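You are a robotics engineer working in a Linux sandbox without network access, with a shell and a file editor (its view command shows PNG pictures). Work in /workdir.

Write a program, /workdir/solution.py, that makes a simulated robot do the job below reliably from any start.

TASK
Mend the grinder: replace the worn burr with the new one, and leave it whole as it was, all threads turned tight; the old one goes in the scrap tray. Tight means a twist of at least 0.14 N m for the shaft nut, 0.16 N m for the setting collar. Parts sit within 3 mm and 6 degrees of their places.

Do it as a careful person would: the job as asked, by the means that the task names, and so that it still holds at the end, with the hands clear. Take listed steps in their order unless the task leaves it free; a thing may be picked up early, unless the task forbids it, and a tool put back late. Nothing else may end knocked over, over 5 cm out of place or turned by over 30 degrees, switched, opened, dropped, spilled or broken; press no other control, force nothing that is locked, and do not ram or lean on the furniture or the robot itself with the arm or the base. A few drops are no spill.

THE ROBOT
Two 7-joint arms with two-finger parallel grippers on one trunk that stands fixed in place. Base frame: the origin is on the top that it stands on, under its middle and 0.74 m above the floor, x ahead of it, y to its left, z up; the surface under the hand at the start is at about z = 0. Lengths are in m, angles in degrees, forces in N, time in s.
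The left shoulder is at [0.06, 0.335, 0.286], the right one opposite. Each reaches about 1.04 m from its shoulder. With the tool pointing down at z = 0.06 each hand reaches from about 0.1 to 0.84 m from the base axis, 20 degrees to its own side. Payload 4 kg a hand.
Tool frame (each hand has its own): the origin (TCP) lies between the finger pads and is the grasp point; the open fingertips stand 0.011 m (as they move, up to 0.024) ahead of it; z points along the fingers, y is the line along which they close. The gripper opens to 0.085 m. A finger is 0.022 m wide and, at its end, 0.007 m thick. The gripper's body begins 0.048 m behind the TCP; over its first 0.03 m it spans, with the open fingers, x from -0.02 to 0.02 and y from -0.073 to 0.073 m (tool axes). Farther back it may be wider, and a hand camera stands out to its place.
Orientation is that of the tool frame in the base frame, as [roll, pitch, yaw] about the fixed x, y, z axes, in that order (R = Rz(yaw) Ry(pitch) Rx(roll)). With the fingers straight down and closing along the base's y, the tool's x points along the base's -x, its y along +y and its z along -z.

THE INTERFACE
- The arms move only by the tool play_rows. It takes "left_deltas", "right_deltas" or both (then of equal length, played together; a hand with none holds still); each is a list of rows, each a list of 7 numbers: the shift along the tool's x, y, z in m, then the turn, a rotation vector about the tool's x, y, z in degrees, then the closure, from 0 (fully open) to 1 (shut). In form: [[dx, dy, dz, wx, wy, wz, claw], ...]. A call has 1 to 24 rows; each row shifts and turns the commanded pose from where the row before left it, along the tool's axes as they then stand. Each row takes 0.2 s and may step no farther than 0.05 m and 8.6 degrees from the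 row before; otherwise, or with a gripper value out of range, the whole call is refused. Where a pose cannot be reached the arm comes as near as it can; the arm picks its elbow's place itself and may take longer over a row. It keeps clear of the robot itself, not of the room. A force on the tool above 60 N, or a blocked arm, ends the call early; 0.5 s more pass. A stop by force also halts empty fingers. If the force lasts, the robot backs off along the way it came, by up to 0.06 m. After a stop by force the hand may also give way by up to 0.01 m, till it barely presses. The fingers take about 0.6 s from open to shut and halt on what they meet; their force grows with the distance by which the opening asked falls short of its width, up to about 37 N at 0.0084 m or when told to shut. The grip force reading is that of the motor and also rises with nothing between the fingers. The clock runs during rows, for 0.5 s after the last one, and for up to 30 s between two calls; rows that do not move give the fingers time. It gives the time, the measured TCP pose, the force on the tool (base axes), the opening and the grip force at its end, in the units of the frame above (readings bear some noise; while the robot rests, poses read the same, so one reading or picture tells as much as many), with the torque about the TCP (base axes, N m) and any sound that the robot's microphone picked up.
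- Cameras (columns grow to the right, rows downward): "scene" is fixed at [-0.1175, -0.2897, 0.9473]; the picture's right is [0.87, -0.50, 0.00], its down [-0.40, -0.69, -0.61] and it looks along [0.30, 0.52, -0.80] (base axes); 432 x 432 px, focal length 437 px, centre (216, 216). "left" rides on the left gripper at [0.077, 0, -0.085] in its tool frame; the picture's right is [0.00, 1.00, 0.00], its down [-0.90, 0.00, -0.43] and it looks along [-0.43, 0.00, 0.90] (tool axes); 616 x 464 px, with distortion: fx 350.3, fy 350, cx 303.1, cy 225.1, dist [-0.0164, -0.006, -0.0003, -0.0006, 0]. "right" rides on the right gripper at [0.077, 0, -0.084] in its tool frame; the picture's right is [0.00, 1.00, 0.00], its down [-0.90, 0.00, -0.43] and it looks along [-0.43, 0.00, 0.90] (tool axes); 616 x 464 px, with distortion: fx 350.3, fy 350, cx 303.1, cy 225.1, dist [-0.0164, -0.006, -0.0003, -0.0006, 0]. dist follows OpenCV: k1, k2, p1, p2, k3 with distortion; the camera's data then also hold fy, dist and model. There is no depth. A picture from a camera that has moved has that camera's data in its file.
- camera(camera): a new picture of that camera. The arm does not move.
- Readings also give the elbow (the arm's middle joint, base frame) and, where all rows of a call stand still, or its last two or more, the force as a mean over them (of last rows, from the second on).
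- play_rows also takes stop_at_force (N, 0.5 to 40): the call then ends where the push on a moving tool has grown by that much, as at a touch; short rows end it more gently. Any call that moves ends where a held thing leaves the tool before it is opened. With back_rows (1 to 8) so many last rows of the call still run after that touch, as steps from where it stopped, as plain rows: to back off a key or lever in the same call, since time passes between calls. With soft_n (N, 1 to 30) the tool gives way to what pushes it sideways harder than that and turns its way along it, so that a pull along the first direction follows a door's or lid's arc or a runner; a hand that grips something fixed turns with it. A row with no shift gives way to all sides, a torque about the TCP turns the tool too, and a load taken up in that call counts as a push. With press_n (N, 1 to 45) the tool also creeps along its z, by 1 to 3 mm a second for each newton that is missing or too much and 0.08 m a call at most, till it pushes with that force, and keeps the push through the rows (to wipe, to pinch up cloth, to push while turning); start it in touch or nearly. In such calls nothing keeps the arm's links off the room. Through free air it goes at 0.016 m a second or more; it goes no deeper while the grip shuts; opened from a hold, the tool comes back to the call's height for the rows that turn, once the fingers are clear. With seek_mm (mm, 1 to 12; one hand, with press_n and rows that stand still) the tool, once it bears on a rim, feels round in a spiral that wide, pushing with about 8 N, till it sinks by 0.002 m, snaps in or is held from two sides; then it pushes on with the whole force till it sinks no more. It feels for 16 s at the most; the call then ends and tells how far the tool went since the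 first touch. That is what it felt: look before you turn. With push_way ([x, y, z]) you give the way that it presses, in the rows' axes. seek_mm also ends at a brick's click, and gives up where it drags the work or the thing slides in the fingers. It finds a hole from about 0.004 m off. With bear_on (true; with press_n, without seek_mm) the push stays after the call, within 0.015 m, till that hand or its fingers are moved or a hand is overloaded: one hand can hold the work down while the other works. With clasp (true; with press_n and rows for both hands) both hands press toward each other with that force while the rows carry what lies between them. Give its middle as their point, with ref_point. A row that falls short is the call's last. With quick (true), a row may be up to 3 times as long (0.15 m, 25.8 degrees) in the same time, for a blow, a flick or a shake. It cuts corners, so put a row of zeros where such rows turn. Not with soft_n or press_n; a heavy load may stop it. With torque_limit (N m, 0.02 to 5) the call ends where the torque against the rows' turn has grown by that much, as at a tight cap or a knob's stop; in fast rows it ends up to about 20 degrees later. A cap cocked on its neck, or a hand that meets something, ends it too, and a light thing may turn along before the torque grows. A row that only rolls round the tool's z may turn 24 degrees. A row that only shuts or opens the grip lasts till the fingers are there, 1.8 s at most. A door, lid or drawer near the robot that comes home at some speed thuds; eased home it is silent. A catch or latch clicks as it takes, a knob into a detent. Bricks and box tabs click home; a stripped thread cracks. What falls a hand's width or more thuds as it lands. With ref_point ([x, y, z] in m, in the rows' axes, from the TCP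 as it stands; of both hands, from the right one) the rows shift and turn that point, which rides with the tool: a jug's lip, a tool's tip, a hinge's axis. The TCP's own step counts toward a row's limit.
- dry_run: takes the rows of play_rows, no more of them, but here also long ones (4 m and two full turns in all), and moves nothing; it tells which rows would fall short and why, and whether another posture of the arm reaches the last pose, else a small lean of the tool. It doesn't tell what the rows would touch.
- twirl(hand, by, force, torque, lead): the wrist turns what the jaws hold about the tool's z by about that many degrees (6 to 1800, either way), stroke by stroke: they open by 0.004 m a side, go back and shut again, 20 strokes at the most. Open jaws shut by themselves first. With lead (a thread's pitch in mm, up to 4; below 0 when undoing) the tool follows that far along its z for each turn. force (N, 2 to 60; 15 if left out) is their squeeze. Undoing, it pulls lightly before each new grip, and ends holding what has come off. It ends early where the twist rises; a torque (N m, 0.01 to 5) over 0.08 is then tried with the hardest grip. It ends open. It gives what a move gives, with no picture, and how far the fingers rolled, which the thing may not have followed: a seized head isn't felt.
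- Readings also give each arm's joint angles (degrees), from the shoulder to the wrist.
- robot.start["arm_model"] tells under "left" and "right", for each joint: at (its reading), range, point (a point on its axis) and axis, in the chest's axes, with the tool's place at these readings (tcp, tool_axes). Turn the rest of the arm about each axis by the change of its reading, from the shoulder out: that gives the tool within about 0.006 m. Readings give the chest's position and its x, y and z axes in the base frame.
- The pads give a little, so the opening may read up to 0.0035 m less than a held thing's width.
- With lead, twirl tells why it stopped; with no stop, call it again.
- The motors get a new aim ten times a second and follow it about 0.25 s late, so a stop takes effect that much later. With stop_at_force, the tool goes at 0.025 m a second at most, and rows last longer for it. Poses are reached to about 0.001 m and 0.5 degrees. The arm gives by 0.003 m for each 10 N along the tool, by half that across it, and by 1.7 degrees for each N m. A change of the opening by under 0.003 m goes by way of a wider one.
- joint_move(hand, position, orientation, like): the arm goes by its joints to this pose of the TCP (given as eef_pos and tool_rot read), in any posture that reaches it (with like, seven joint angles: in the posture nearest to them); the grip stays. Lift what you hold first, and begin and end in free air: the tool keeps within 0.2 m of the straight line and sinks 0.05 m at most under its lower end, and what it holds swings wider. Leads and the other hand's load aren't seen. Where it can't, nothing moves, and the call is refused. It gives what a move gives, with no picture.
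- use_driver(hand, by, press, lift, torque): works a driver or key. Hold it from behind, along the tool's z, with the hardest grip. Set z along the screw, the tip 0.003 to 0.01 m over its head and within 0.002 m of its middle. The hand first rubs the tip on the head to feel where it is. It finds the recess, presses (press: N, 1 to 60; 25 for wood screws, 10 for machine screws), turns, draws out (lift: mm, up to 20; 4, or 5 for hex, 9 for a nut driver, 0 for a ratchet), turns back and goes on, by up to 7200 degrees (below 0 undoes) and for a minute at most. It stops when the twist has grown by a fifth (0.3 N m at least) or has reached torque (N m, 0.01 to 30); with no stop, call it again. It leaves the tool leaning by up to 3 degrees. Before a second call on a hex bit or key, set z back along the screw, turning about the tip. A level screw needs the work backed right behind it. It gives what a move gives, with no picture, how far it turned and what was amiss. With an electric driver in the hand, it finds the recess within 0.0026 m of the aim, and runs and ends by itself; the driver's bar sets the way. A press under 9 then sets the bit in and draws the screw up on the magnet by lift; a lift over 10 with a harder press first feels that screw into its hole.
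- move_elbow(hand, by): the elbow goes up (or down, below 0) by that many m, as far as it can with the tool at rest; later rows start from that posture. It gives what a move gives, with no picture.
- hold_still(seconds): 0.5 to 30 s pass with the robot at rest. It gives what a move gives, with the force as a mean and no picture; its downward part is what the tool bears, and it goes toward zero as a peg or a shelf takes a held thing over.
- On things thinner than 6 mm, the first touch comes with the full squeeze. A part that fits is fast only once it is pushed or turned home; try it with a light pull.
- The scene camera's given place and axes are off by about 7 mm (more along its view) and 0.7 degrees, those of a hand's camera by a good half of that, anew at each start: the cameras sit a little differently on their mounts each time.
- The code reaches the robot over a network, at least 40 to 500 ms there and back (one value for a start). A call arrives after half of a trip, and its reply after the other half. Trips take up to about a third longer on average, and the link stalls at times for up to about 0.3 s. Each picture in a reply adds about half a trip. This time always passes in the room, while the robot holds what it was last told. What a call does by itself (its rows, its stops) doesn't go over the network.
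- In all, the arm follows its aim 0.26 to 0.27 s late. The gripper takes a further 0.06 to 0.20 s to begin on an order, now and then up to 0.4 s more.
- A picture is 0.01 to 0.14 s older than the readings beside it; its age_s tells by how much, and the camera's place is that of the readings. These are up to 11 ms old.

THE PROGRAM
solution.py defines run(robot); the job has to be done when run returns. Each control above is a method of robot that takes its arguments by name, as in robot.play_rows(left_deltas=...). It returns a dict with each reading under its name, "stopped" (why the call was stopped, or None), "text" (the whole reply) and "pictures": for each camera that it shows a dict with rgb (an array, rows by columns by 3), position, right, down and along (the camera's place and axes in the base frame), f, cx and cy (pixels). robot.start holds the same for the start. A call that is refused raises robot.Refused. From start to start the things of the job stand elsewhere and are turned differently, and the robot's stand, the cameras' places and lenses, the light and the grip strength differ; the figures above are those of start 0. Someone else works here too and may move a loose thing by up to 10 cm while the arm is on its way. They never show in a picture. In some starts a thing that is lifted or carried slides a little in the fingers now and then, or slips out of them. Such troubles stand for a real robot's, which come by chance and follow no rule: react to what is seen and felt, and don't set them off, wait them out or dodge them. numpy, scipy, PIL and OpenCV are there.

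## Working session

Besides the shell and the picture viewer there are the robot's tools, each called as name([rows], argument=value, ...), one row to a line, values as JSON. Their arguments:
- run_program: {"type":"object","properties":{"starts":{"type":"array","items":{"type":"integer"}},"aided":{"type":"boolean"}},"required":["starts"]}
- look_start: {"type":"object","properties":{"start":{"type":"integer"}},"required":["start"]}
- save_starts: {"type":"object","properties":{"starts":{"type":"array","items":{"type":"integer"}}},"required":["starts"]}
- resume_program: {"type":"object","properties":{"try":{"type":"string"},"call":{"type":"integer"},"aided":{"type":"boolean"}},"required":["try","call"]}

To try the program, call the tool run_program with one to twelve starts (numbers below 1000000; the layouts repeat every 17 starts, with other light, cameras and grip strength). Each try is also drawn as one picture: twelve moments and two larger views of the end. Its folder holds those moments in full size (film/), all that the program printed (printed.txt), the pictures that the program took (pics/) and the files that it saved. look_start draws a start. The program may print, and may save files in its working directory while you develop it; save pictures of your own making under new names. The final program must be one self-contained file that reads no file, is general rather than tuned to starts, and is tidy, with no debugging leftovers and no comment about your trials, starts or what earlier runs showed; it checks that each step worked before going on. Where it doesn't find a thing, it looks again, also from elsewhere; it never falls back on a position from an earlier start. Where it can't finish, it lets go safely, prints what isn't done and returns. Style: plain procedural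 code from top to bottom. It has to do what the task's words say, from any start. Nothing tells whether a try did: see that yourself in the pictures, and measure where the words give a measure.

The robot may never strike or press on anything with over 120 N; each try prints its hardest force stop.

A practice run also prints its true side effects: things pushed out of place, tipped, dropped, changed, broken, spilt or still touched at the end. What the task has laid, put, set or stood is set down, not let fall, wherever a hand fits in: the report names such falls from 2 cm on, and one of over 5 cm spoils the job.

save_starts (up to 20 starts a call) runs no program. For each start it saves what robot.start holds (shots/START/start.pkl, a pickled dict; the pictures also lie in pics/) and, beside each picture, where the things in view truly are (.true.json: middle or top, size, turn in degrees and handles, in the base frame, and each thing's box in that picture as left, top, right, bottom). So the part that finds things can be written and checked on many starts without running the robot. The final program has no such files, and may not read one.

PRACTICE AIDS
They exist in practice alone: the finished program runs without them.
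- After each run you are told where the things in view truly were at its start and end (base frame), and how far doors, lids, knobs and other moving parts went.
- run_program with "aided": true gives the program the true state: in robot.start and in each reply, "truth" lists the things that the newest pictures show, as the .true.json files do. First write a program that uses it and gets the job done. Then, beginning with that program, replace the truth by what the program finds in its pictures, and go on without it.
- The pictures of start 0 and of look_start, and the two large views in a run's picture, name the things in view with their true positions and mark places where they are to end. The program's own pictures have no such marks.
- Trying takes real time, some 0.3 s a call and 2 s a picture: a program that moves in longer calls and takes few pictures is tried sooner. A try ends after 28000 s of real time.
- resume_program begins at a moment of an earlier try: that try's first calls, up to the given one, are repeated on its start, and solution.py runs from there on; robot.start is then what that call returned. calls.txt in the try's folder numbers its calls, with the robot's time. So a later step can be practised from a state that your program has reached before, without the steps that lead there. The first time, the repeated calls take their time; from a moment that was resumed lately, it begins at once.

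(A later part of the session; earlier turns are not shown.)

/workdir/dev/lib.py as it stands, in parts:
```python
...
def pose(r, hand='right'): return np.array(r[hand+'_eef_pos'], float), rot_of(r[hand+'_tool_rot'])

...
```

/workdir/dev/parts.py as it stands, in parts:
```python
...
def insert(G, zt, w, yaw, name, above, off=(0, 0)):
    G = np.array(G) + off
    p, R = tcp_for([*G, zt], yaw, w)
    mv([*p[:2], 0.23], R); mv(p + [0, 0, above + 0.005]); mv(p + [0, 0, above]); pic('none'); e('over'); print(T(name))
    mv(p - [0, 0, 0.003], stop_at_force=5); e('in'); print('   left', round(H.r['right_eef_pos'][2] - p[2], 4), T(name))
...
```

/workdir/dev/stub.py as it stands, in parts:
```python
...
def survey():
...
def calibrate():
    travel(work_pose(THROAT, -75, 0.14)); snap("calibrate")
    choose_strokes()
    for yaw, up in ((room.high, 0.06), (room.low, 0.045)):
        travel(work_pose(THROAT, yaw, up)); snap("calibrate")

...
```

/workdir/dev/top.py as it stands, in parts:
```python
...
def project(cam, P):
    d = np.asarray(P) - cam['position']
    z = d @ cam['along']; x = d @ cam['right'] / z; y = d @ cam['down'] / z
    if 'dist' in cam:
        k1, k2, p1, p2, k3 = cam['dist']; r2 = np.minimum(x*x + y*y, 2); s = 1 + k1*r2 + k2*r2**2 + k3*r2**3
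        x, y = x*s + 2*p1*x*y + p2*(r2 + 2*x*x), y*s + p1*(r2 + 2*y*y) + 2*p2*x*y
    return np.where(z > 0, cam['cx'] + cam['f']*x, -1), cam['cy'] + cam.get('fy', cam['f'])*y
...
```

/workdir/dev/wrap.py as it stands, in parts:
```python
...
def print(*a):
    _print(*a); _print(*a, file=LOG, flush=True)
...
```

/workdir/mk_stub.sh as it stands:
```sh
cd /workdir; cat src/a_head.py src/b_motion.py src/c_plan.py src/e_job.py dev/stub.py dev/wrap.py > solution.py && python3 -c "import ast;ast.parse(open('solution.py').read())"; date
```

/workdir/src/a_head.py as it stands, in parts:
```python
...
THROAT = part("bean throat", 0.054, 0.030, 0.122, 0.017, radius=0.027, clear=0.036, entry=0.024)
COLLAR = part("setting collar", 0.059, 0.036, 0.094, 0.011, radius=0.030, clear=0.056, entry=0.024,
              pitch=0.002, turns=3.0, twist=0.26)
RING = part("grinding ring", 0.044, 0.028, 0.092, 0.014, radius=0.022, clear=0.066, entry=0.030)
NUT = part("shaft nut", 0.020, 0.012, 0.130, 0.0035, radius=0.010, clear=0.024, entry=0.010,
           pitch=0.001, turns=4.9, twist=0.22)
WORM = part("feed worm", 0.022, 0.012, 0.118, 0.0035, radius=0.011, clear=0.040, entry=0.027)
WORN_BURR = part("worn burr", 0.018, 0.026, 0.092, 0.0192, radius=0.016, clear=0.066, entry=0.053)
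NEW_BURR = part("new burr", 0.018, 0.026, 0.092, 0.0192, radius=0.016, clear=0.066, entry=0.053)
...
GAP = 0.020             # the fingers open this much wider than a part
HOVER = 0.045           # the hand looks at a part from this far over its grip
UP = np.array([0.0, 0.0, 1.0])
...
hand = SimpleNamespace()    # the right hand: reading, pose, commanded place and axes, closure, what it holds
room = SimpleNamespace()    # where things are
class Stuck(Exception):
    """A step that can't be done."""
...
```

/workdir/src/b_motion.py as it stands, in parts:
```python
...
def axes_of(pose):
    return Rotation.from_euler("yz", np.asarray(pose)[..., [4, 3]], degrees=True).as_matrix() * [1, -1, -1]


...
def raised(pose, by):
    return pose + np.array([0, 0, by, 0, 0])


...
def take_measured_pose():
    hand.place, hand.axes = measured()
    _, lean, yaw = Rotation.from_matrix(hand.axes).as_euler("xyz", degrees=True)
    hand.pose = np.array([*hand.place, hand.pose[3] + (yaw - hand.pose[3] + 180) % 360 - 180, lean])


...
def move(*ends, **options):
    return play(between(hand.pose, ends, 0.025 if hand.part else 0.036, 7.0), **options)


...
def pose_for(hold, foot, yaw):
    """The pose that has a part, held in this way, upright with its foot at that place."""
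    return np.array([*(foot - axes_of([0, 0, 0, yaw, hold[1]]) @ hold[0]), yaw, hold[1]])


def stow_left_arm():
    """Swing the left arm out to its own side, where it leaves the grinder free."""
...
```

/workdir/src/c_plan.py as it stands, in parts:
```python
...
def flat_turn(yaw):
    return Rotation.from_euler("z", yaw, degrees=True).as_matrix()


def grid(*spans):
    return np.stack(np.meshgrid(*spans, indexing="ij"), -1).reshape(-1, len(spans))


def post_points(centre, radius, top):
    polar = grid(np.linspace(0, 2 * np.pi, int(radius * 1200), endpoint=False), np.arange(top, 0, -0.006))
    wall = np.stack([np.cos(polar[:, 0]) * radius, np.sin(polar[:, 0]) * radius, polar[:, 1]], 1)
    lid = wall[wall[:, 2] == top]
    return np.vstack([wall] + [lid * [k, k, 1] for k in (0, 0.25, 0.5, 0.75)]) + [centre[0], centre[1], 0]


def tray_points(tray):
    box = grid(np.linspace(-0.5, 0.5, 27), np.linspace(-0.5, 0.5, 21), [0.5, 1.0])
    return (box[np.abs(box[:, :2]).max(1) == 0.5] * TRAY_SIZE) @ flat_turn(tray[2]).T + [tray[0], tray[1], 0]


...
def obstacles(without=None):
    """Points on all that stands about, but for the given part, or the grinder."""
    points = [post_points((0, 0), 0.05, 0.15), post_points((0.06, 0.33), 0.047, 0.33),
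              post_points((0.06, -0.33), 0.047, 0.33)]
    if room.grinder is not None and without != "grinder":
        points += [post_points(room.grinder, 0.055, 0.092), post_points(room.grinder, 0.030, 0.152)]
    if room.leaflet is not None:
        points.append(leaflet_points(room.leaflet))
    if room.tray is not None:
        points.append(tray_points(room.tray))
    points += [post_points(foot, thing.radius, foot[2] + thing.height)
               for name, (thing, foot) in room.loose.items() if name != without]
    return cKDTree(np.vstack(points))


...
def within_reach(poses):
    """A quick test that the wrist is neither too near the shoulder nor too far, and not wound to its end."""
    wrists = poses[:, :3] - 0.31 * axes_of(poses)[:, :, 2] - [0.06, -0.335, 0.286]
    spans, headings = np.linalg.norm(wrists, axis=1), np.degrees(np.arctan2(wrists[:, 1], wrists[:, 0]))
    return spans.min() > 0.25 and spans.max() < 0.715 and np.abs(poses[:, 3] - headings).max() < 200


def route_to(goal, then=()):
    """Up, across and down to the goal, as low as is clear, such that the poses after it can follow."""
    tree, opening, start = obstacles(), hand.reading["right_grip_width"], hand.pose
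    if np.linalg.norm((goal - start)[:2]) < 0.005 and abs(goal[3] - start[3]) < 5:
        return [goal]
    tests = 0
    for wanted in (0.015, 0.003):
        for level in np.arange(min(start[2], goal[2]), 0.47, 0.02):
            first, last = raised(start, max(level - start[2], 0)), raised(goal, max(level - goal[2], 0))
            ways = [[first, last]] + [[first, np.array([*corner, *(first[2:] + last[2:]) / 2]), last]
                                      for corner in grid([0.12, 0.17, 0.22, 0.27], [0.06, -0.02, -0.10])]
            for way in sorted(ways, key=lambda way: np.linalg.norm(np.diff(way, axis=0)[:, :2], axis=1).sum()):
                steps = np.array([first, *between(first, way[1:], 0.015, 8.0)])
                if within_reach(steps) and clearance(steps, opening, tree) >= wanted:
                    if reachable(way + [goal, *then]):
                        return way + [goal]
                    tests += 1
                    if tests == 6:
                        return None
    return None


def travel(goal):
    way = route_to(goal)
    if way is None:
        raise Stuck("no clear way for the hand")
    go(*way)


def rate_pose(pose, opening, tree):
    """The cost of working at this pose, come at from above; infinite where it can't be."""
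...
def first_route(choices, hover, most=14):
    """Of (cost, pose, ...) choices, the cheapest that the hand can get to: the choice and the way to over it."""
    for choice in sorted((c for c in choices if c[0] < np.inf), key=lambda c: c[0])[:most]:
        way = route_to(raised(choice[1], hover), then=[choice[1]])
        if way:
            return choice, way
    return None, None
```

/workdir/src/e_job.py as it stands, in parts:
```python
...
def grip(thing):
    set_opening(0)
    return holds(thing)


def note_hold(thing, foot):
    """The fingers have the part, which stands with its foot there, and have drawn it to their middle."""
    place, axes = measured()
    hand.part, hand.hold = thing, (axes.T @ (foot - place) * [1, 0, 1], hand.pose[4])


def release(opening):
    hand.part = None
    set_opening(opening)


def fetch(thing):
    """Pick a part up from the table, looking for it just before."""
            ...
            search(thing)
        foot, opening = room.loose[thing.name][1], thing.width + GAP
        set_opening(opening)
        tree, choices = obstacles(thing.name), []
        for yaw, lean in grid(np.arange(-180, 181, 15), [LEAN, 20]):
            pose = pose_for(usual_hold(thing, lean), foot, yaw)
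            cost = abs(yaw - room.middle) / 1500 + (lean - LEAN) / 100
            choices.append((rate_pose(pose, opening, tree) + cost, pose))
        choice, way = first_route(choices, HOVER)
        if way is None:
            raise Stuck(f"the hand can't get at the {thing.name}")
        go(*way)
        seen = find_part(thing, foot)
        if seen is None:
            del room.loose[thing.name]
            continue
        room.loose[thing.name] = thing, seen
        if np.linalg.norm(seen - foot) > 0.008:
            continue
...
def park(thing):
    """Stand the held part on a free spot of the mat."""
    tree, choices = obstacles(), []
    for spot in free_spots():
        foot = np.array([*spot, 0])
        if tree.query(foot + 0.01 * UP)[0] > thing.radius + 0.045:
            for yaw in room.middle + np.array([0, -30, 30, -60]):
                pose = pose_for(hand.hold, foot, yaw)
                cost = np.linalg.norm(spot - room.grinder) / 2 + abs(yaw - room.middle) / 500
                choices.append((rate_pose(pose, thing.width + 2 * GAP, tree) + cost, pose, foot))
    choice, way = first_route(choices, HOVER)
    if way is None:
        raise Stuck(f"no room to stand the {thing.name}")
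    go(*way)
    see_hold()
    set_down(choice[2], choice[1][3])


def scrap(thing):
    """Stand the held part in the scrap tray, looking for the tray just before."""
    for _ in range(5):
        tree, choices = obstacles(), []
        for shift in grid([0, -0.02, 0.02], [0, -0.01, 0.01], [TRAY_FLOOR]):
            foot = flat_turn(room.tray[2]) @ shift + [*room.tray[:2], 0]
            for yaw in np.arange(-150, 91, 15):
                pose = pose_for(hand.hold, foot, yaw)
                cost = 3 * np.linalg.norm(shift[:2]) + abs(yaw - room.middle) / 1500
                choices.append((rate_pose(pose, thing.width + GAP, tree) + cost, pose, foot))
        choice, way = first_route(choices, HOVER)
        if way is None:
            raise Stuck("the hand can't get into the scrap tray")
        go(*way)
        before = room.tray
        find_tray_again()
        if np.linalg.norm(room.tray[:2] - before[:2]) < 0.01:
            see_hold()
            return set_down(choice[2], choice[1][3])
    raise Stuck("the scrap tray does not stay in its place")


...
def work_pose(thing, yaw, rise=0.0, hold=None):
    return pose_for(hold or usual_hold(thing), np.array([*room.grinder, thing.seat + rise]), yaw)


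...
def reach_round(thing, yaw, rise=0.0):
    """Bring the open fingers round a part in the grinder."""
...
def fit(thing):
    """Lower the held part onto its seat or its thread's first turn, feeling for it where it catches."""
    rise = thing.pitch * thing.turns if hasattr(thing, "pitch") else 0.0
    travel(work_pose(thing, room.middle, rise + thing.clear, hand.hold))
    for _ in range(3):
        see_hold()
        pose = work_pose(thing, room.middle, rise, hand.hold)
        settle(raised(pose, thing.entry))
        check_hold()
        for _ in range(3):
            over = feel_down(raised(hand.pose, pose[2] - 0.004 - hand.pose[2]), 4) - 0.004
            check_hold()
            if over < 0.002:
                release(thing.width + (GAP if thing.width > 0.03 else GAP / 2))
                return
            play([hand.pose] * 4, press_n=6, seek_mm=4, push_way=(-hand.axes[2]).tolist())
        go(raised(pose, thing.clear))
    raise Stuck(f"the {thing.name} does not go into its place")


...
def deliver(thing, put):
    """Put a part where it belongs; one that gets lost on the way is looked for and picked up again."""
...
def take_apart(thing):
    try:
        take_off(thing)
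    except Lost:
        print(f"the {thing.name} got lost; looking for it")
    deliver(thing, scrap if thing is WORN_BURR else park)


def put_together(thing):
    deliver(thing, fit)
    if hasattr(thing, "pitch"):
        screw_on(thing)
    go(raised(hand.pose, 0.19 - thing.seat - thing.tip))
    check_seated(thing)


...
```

```bash
cd /workdir; cat runs/028_start110/printed.txt
```

```text
[0.0489, -0.1732, 0.6726]
front 0.03 right hand would fall short: row 3 (row 3: the arm would meet the robot's body; short by 0.144 m and 0.0 degrees; no clear posture reaches the last pose from here)
left 0.03 every row is in reach
front 0.1 right hand would fall short: row 3 (row 3: the arm would meet the robot's body; short by 0.116 m and 0.0 degrees; no clear posture reaches the last pose from here)
left 0.1 every row is in reach
front 0.15 right hand would fall short: row 3 (row 3: the arm would meet the robot's body; short by 0.104 m and 0.0 degrees; no clear posture reaches the last pose from here)
left 0.15 every row is in reach
front 0.2 right hand would fall short: row 3 (row 3: the arm would meet the robot's body; short by 0.092 m and 0.0 degrees; no clear posture reaches the last pose from here)
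left 0.2 every row is in reach
front 0.3 right hand would fall short: row 3 (row 3: the arm would meet the robot's body; short by 0.065 m and 0.0 degrees; no clear posture reaches the last pose from here)
left 0.3 every row is in reach
front 0.4 right hand would fall short: row 3 (row 3: the arm would meet the robot's body; short by 0.039 m and 0.0 degrees; no clear posture reaches the last pose from here)
left 0.4 every row is in reach
[-0.066, 0.166]   10 aOOOOOO     
[-0.066, 0.166]   20 .OOOOOO     
[-0.066, 0.166]   30 ..OO...     
[-0.066, 0.166]   40 ..OO...     
[-0.066, 0.166]  -10       OOOOOO
[-0.066, 0.166]  -20       .OOOOO
[-0.066, 0.166]  -30       .OOO..
[-0.066, 0.166]  -40       ..OO..
[-0.09, 0.12]   10 .aOOOOO     
[-0.09, 0.12]   20 ..OOOOO     
[-0.09, 0.12]   30 ...OO.O     
[-0.09, 0.12]   40 a.OOO.a     
[-0.09, 0.12]  -10       .OOOOO
[-0.09, 0.12]  -20       ..OOOO
[-0.09, 0.12]  -30       ..OOO.
[-0.09, 0.12]  -40       a.OOO.
[-0.05, 0.09]   10 ..aOOOO     
[-0.05, 0.09]   20 ..a.OOO     
[-0.05, 0.09]   30 ..a.OOO     
[-0.05, 0.09]   40 ....O..     
[-0.05, 0.09]  -10       ..OOOO
[-0.05, 0.09]  -20       ..a.OO
[-0.05, 0.09]  -30       ..a.OO
[-0.05, 0.09]  -40       ....O.
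[-0.07, 0.22]   10 aOOOaaa     
[-0.07, 0.22]   20 aOOO...     
[-0.07, 0.22]   30 .OOO..a     
[-0.07, 0.22]   40 .OOO...     
[-0.07, 0.22]  -10       OOOOOO
[-0.07, 0.22]  -20       OOOO..
[-0.07, 0.22]  -30       .OOO..
[-0.07, 0.22]  -40       .OOO..
[0.0, 0.08]   10 .O...OO     
[0.0, 0.08]   20 .....OO     
[0.0, 0.08]   30 .....OO     
[0.0, 0.08]   40 .......     
[0.0, 0.08]  -10       .O....
[0.0, 0.08]  -20       .....O
[0.0, 0.08]  -30       .....O
[0.0, 0.08]  -40       ......
[0.0, -0.09]   10 ...O.O...OO.
[0.0, -0.09]   20 ...O.a...aO.
[0.0, -0.09]   30 ...O.....aO.
[0.0, -0.09]   40 ...O.....aO.
[0.0, -0.09]  -10 ...OO....O.O
[0.0, -0.09]  -20 ...OO....O.a
[0.0, -0.09]  -30 ...aO....O..
[0.0, -0.09]  -40 ...aO....O..
[0.04, -0.15]   10 .....OOO....
[0.04, -0.15]   20 ....OOOOO...
[0.04, -0.15]   30 ...OOO..aO..
[0.04, -0.15]   40 ...OOO..aa..
[0.04, -0.15]  -10 OO.........O
[0.04, -0.15]  -20 OOO.......OO
[0.04, -0.15]  -30 O.aO.....OOO
[0.04, -0.15]  -40 O.aO.....OOO
[-0.02, -0.13]   10 ....OO.aOO..
[-0.02, -0.13]   20 ....O...aOO.
[-0.02, -0.13]   30 ....O...aOO.
[-0.02, -0.13]   40 ...OOO.aaaO.
[-0.02, -0.13]  -10 OOOO......OO
[-0.02, -0.13]  -20 ..OOa.....OO
[-0.02, -0.13]  -30 ..aOO.....OO
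[-0.02, -0.13]  -40 .aaOO....OO.
```

```bash
cd /workdir && cat > /tmp/l.py <<'E'
import sys; sys.path.insert(0,'dev')
import numpy as np, cv2, pickle
from top import project
ims=[]
def circ(c,r,n=40):
    a=np.linspace(0,2*np.pi,n); return np.stack([c[0]+r*np.cos(a),c[1]+r*np.sin(a),c[2]+0*a],1)
for s,ks in ((7,(2,3,6)),(10,(3,5,6))):
    V=pickle.load(open(f'runs/024_start{s}/views.pkl','rb'))
    for k in ks:
        cam=V[k][0]; im=cam['rgb'].copy()
        im=(255*(im/255.)**0.6).astype('u1')
        L=[circ([0,0,0],0.05),circ([0,0,0.04],0.05)]+[circ([0.0-0.26*(z-0.1),0,z],0.016) for z in (0.1,0.2,0.3)]
        L+=[np.array([[0.035,.03,.095],[0.035,-.03,.095],[-.09,-.03,.095],[-.09,.03,.095],[0.035,.03,.095]])]
        for P in L:
            u,v=project(cam,P)
            cv2.polylines(im,[np.stack([u,v],1).astype(int)],False,(0,255,0),1)
        ims.append(im)
cv2.imwrite('pics/m.png',np.vstack([np.hstack(ims[:3]),np.hstack(ims[3:])])[...,::-1])
E
python3 /tmp/l.py
```

```text
(no output)
```

View /workdir/pics/m.png

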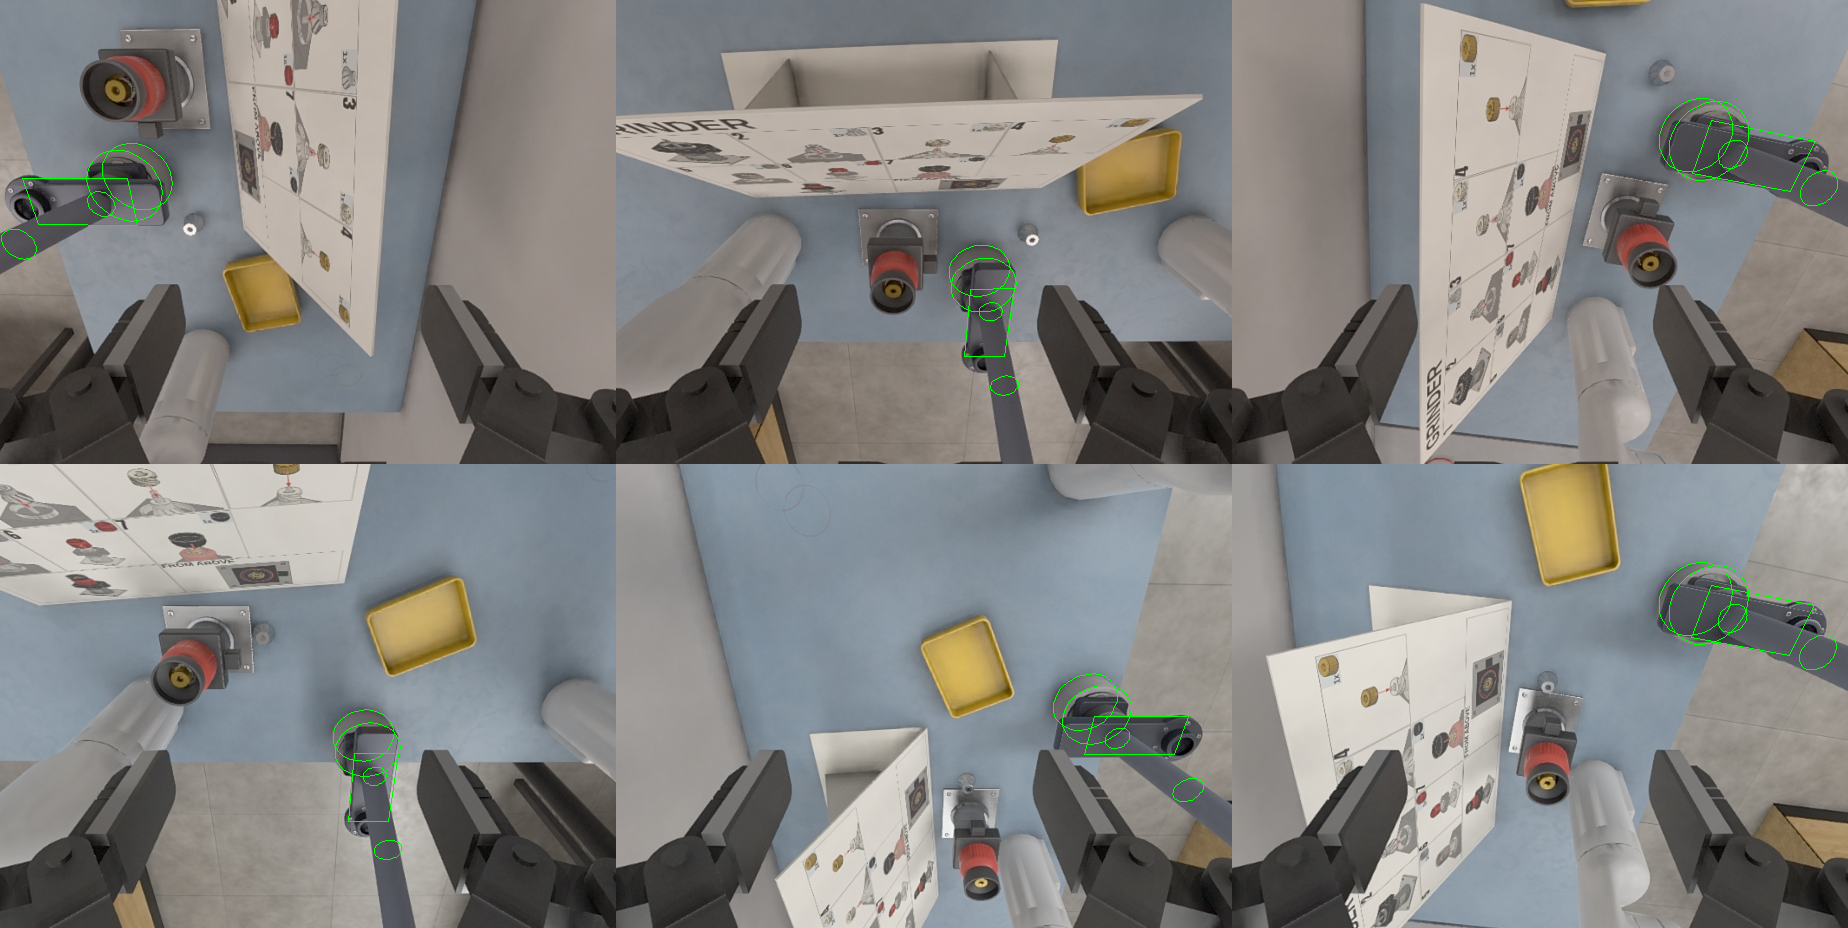

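```bash
cd /workdir && cat > /tmp/l.py <<'E'
import sys; sys.path.insert(0,'dev')
import numpy as np, cv2, pickle
from top import project
from scipy.optimize import least_squares
V=pickle.load(open(f'runs/024_start7/views.pkl','rb'))
def tri(obs):
    return least_squares(lambda P: np.concatenate([np.array(project(V[k][0],P))-uv for k,uv in obs]),[0,0,0.1])
for obs in ([(2,(164,181)),(3,(357,264)),(6,(441,118))],[(2,(164,224)),(3,(399,264)),(6,(432,166))],[(2,(164,181)),(3,(357,264)),(6,(432,166))],[(2,(164,224)),(3,(399,264)),(6,(441,118))],[(2,(28,205)),(6,(574,160))]):
    r=tri(obs); print(r.x.round(3),r.fun.round(1))
E
python3 /tmp/l.py
```

```text
[ 0.022 -0.008 -0.023] [ -4.4  -2.6  10.1 -10.8   3.5   6.7]
[0.107 0.006 0.17 ] [ 5.4  1.3 -8.6 11.9 -3.4 -6.7]
[0.074 0.027 0.094] [-3.2 -0.4  1.2  0.3 -3.3 -1. ]
[ 0.076 -0.025  0.099] [ 4.4 -1.1  0.2  1.   3.2  1. ]
[-0.101 -0.007  0.084] [ 2.  -0.6  1.8  1. ]
```

```bash
cd /workdir && python3 - <<'E'
s=open('src/c_plan.py').read()
s=s.replace('''    points = [post_points((0, 0), 0.05, 0.15), post_points((0.06, 0.33), 0.047, 0.33),
              post_points((0.06, -0.33), 0.047, 0.33)]
''','''    points = [mast_points(), post_points((0.06, 0.33), 0.047, 0.33), post_points((0.06, -0.33), 0.047, 0.33)]
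''')
s=s.replace('''def tray_points(''','''def mast_points():
    """The robot's own mast between the arms: its foot, its bracket and its pole, which leans back."""
    pole = post_points((0, 0), 0.02, 0.75)
    pole[:, 0] -= 0.26 * (pole[:, 2] - 0.1)
    bracket = grid(np.linspace(-0.125, 0.076, 34), np.linspace(-0.028, 0.028, 10), [0.08, 0.09, 0.1])
    return np.vstack([post_points((0, 0), 0.05, 0.06), bracket, pole[pole[:, 2] > 0.1]])


def tray_points(''')
s=s.replace("grid([0.12, 0.17, 0.22, 0.27], [0.06, -0.02, -0.10])","grid([0.09, 0.14, 0.19, 0.25], [0.13, 0.05, -0.03, -0.11])")
open('src/c_plan.py','w').write(s)
s=open('src/e_job.py').read()
s=s.replace("room.middle + np.array([0, -30, 30, -60])","room.middle + np.array([0, -30, 30, -60, 60, -90])")
s=s.replace("rate_pose(pose, thing.width + 2 * GAP, tree)","rate_pose(pose, thing.width + GAP, tree)")
open('src/e_job.py','w').write(s)
E
cat > dev/offline.py <<'E'
import sys, json, time, numpy as np
src = ''.join(open('src/' + f).read() for f in ('a_head.py', 'b_motion.py', 'c_plan.py', 'e_job.py'))
G = {}; exec(src, G); globals().update({k: v for k, v in G.items() if not k.startswith('__')})
def layout(i):
    T = {}
    for c in ('scene', 'right', 'left'):
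        for j in (i, i + 17, i + 34):
            try: T.update({t['name']: t for t in json.load(open(f'shots/{j}/pics/000_{c}.true.json'))['things']})
            except FileNotFoundError: pass
    return T
def setup(i):
    T = layout(i)
    room.grinder = np.array((T.get('setting collar') or T['bean throat'])['centre'][:2])
    L = T['grinder leaflet']; yaw = L['yaw'] + 90
    room.leaflet = np.array([*(np.array(L['centre']) - flat_turn(yaw) @ [0.0965, 0, 0])[:2], yaw])
    room.tray = np.array([*T['scrap']['top'][:2], T['scrap']['yaw']]); room.wall = room.grinder[0] + 0.38
    room.loose = {'new burr': (NEW_BURR, np.array([*T['new burr']['centre'][:2], 0]))}
    room.middle = -75 if room.grinder[1] > 0.2 and room.grinder[0] < 0.1 else -60 if room.grinder[1] > 0.2 and room.grinder[0] < 0.15 else -37.5
    hand.part = None; hand.claw = 0; hand.reading = {'right_grip_width': 0.085}; hand.pose = work_pose(THROAT, room.middle, 0.05); hand.axes = axes_of(hand.pose)
def play(poses, claws=None, **o):
    hand.pose = poses[-1]; hand.axes = axes_of(hand.pose)
    if claws: hand.claw = claws[-1]; hand.reading['right_grip_width'] = 0.085 * (1 - hand.claw) if hand.claw < 1 else G['CUR'].width
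    TRACK.extend(poses)
TRACK = []
G.update(play=play, reachable=lambda e: True, measured=lambda: (hand.pose[:3], axes_of(hand.pose)), find_part=lambda t, f: f, see_hold=lambda: None, find_tray_again=lambda: None,
         free_spots=lambda: grid(np.arange(0.05, room.wall - 0.06, 0.025), np.arange(room.grinder[1] - 0.57, 0.3, 0.025)))
if __name__ == '__main__':
  for i in map(int, sys.argv[1:]) if sys.argv[1:] else range(17):
    try: setup(i)
    except KeyError as e: print(i, 'missing', e); continue
    out = []; t0 = time.time()
    try:
        for th in (THROAT, COLLAR, RING, NUT, WORM, WORN_BURR):
            G['CUR'] = th; reach_round(th, room.middle); grip(th); note_hold(th, np.array([*room.grinder, th.seat])); move(raised(hand.pose, th.clear)); TRACK.clear()
            (scrap if th is WORN_BURR else park)(th)
            out.append('%s (%.2f %.2f y%d top %.2f)' % (th.name[-4:], *hand.pose[:2], hand.pose[3], max(p[2] for p in TRACK)))
        for th in (NEW_BURR, WORM, NUT, RING, COLLAR, THROAT):
            G['CUR'] = th; fetch(th)
            if th is NEW_BURR: out.append('new y%d l%d' % tuple(hand.pose[3:]))
            travel(work_pose(th, room.middle, th.clear, hand.hold)); release(0.08)
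    except Stuck as e: out.append('STUCK ' + th.name + ': ' + str(e))
    print(i, room.grinder, ' '.join(out), '%.0fs' % (time.time() - t0), flush=True)
E
python3 dev/offline.py
```

```text
0 [0.164 0.23 ] roat (0.23 0.11 y-37 top 0.22) llar (0.33 0.06 y-37 top 0.24) ring (0.13 0.08 y-7 top 0.22)  nut (0.33 -0.04 y-37 top 0.21) worm (0.40 0.01 y-37 top 0.21) burr (0.20 -0.07 y-45 top 0.23) new y15 l10 5s
1 [0.164 0.23 ] roat (0.05 0.13 y-37 top 0.22) llar (0.15 0.06 y-37 top 0.24) ring (0.28 0.03 y-37 top 0.22)  nut (0.25 -0.04 y-37 top 0.21) worm (0.35 0.01 y-37 top 0.21) burr (0.15 -0.10 y-30 top 0.23) new y-45 l10 6s
2 [0.114 0.23 ] roat (0.28 -0.02 y-60 top 0.22) llar (0.38 -0.04 y-60 top 0.24) ring (0.30 -0.14 y-60 top 0.22)  nut (0.15 0.06 y-60 top 0.21) worm (0.28 -0.22 y-60 top 0.21) burr (0.17 -0.08 y-30 top 0.23) new y-60 l10 5s
3 [0.164 0.23 ] roat (0.25 0.13 y-37 top 0.22) llar (0.15 0.08 y-37 top 0.24) ring (0.28 0.28 y-37 top 0.22)  nut (0.23 0.03 y-37 top 0.21) worm (0.30 0.03 y-37 top 0.21) burr (0.20 -0.10 y-30 top 0.23) new y-30 l10 STUCK grinding ring: no clear way for the hand 5s
4 [0.064 0.13 ] roat (0.15 0.23 y-37 top 0.22) llar (0.28 -0.24 y-37 top 0.24) ring (0.33 -0.14 y-67 top 0.22)  nut (0.18 0.06 y-37 top 0.21) worm (0.10 -0.07 y-37 top 0.21) burr (0.21 -0.10 y-45 top 0.23) new y-15 l10 5s
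5 [0.114 0.18 ] roat (0.35 -0.04 y-37 top 0.22) llar (0.33 -0.14 y-37 top 0.24) ring (0.28 -0.24 y-37 top 0.22)  nut (0.35 -0.27 y-37 top 0.21) worm (0.30 -0.32 y-37 top 0.21) burr (0.20 -0.09 y-45 top 0.23) new y-45 l10 6s
6 [0.164 0.23 ] roat (0.18 0.06 y-37 top 0.22) llar (0.30 -0.04 y-37 top 0.24) ring (0.40 -0.02 y-37 top 0.22)  nut (0.05 0.13 y-37 top 0.21) worm (0.38 -0.09 y-37 top 0.21) burr (0.16 -0.11 y-30 top 0.23) new y-90 l10 6s
7 [0.064 0.13 ] roat (0.30 -0.17 y-37 top 0.22) llar (0.30 -0.29 y-37 top 0.24) ring (0.25 -0.39 y-37 top 0.22)  nut (0.33 -0.42 y-67 top 0.21) worm (0.37 -0.22 y-127 top 0.21) burr (0.19 -0.19 y15 top 0.23) new y-30 l10 6s
8 [0.064 0.23 ] roat (0.33 -0.02 y-75 top 0.22) llar (0.30 -0.12 y-75 top 0.24) ring (0.30 -0.22 y-75 top 0.22)  nut (0.33 -0.29 y-75 top 0.21) worm (0.10 0.06 y-15 top 0.21) burr (0.17 -0.08 y-60 top 0.23) new y-45 l10 6s
9 [0.164 0.23 ] roat (0.05 0.13 y-37 top 0.22) llar (0.30 -0.04 y-37 top 0.24) ring (0.23 0.08 y-37 top 0.22)  nut (0.25 0.16 y-67 top 0.21) worm (0.13 0.08 y-7 top 0.21) burr (0.16 -0.06 y-30 top 0.23) new y-90 l10 6s
10 [0.164 0.23 ] roat (0.05 0.13 y-37 top 0.22) llar (0.33 -0.04 y-37 top 0.24) ring (0.13 0.06 y-7 top 0.22)  nut (0.40 -0.09 y-37 top 0.21) worm (0.33 -0.14 y-37 top 0.21) burr (0.19 -0.07 y-30 top 0.23) new y-75 l10 6s
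11 missing 'scrap'
12 [0.164 0.23 ] roat (0.18 0.08 y-37 top 0.22) llar (0.33 -0.04 y-37 top 0.24) ring (0.30 -0.14 y-37 top 0.22)  nut (0.23 0.01 y-37 top 0.21) worm (0.13 0.01 y-7 top 0.21) burr (0.17 -0.12 y-30 top 0.23) new y-45 l10 6s
13 [0.114 0.23 ] roat (0.30 0.03 y-60 top 0.22) llar (0.38 -0.04 y-60 top 0.24) ring (0.33 -0.14 y-60 top 0.22)  nut (0.18 0.13 y-60 top 0.21) worm (0.05 0.11 y-30 top 0.21) burr (0.20 -0.07 y-60 top 0.23) new y-15 l10 4s
14 [0.164 0.18 ] roat (0.23 0.06 y-37 top 0.22) llar (0.35 -0.07 y-37 top 0.24) ring (0.10 -0.07 y-37 top 0.22)  nut (0.18 -0.02 y-37 top 0.21) worm (0.25 0.28 y-37 top 0.21) burr (0.21 -0.14 y-45 top 0.23) new y-15 l10 STUCK feed worm: no clear way for the hand 4s
15 [0.164 0.23 ] roat (0.18 0.08 y-37 top 0.22) llar (0.30 0.03 y-37 top 0.24) ring (0.40 0.03 y-37 top 0.22)  nut (0.30 -0.07 y-37 top 0.21) worm (0.38 -0.04 y-37 top 0.21) burr (0.18 -0.06 y-45 top 0.23) new y-45 l10 5s
16 [0.164 0.23 ] roat (0.05 0.13 y-37 top 0.22) llar (0.23 0.08 y-37 top 0.24) ring (0.30 -0.02 y-37 top 0.22)  nut (0.28 -0.09 y-37 top 0.21) worm (0.40 -0.02 y-37 top 0.21) burr (0.16 -0.07 y-45 top 0.23) new y-60 l10 5s
```

```bash
cd /workdir && python3 - <<'E'
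s=open('src/e_job.py').read()
a=s.index('    tree, choices = obstacles(), []\n    for spot in free_spots'); b=s.index('    choice, way = first_route(choices, HOVER)\n    if way is None:\n        raise Stuck(f"no room')
s=s[:a]+'''    tree, choices = obstacles(), []
    for spot in free_spots():
        foot = np.array([*spot, 0])
        space = tree.query(foot + 0.01 * UP)[0] - thing.radius
        for yaw in room.middle + np.array([0, -30, 30, -60, 60, -90]):
            pose = pose_for(hand.hold, foot, yaw)
            if space > 0.04 and within_reach(raised(pose, 0.25)[None]):
                cost = np.linalg.norm(spot - room.grinder) / 3 + abs(yaw - room.middle) / 500 + 2 * max(0.07 - space, 0)
                choices.append((rate_pose(pose, thing.width + GAP, tree) + cost, pose, foot))
'''+s[b:]
s=s.replace("travel(work_pose(thing, room.middle, rise + thing.clear, hand.hold))","travel(work_pose(thing, room.middle, rise + thing.clear + 0.02, hand.hold))")
open('src/e_job.py','w').write(s)
E
sed -i 's/th.clear, hand.hold/th.clear + 0.02, hand.hold/' dev/offline.py; python3 dev/offline.py 1 3 4 7 14
cat > dev/t_short.py <<'E'


def run(the_robot):
    global robot
    robot = the_robot
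    hand.reading, hand.part, hand.claw, hand.pose = robot.start, None, 0.0, np.array([0, 0, 0, 180.0, 0])
    take_measured_pose()
    room.grinder, room.leaflet, room.tray, room.wall, room.loose, room.felt = None, None, None, np.inf, {}, []
    try:
        stow_left_arm(); survey(); calibrate()
        take_apart(THROAT)
        robot.watch = "new burr"; print("== burr", robot.n)
        deliver(NEW_BURR, scrap)
        put_together(THROAT)
    except Stuck as why:
        print("stopped", why)
E
cat src/a_head.py src/b_motion.py src/c_plan.py src/e_job.py dev/stub.py dev/t_short.py dev/wrap.py > solution.py
```

```text
1 [0.164 0.23 ] roat (0.05 0.13 y-37 top 0.22) llar (0.28 0.01 y-37 top 0.24) ring (0.15 0.06 y-37 top 0.22)  nut (0.40 0.01 y-37 top 0.21) worm (0.33 -0.09 y-37 top 0.21) burr (0.15 -0.10 y-30 top 0.23) new y-45 l10 5s
3 [0.164 0.23 ] roat (0.23 0.08 y-37 top 0.22) llar (0.35 -0.04 y-37 top 0.24) ring (0.28 0.28 y-37 top 0.22)  nut (0.15 0.03 y-37 top 0.21) worm (0.10 0.11 y-37 top 0.21) burr (0.20 -0.10 y-30 top 0.23) new y-30 l10 5s
4 [0.064 0.13 ] roat (0.15 0.26 y-37 top 0.22) llar (0.28 -0.27 y-37 top 0.24) ring (0.18 0.08 y-37 top 0.22)  nut (0.10 -0.07 y-37 top 0.21) worm (0.25 -0.39 y-37 top 0.21) burr (0.21 -0.10 y-45 top 0.23) new y-15 l10 5s
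7 [0.064 0.13 ] roat (0.30 -0.17 y-37 top 0.22) llar (0.28 -0.34 y-37 top 0.24) ring (0.23 -0.44 y-37 top 0.22)  nut (0.33 -0.27 y-67 top 0.21) worm (0.30 -0.44 y-37 top 0.21) burr (0.19 -0.19 y15 top 0.23) new y-30 l10 5s
14 [0.164 0.18 ] roat (0.23 0.03 y-37 top 0.22) llar (0.40 -0.09 y-37 top 0.24) ring (0.10 -0.07 y-37 top 0.22)  nut (0.25 0.28 y-37 top 0.21) worm (0.35 -0.19 y-37 top 0.21) burr (0.21 -0.14 y-45 top 0.23) new y-15 l10 5s
```

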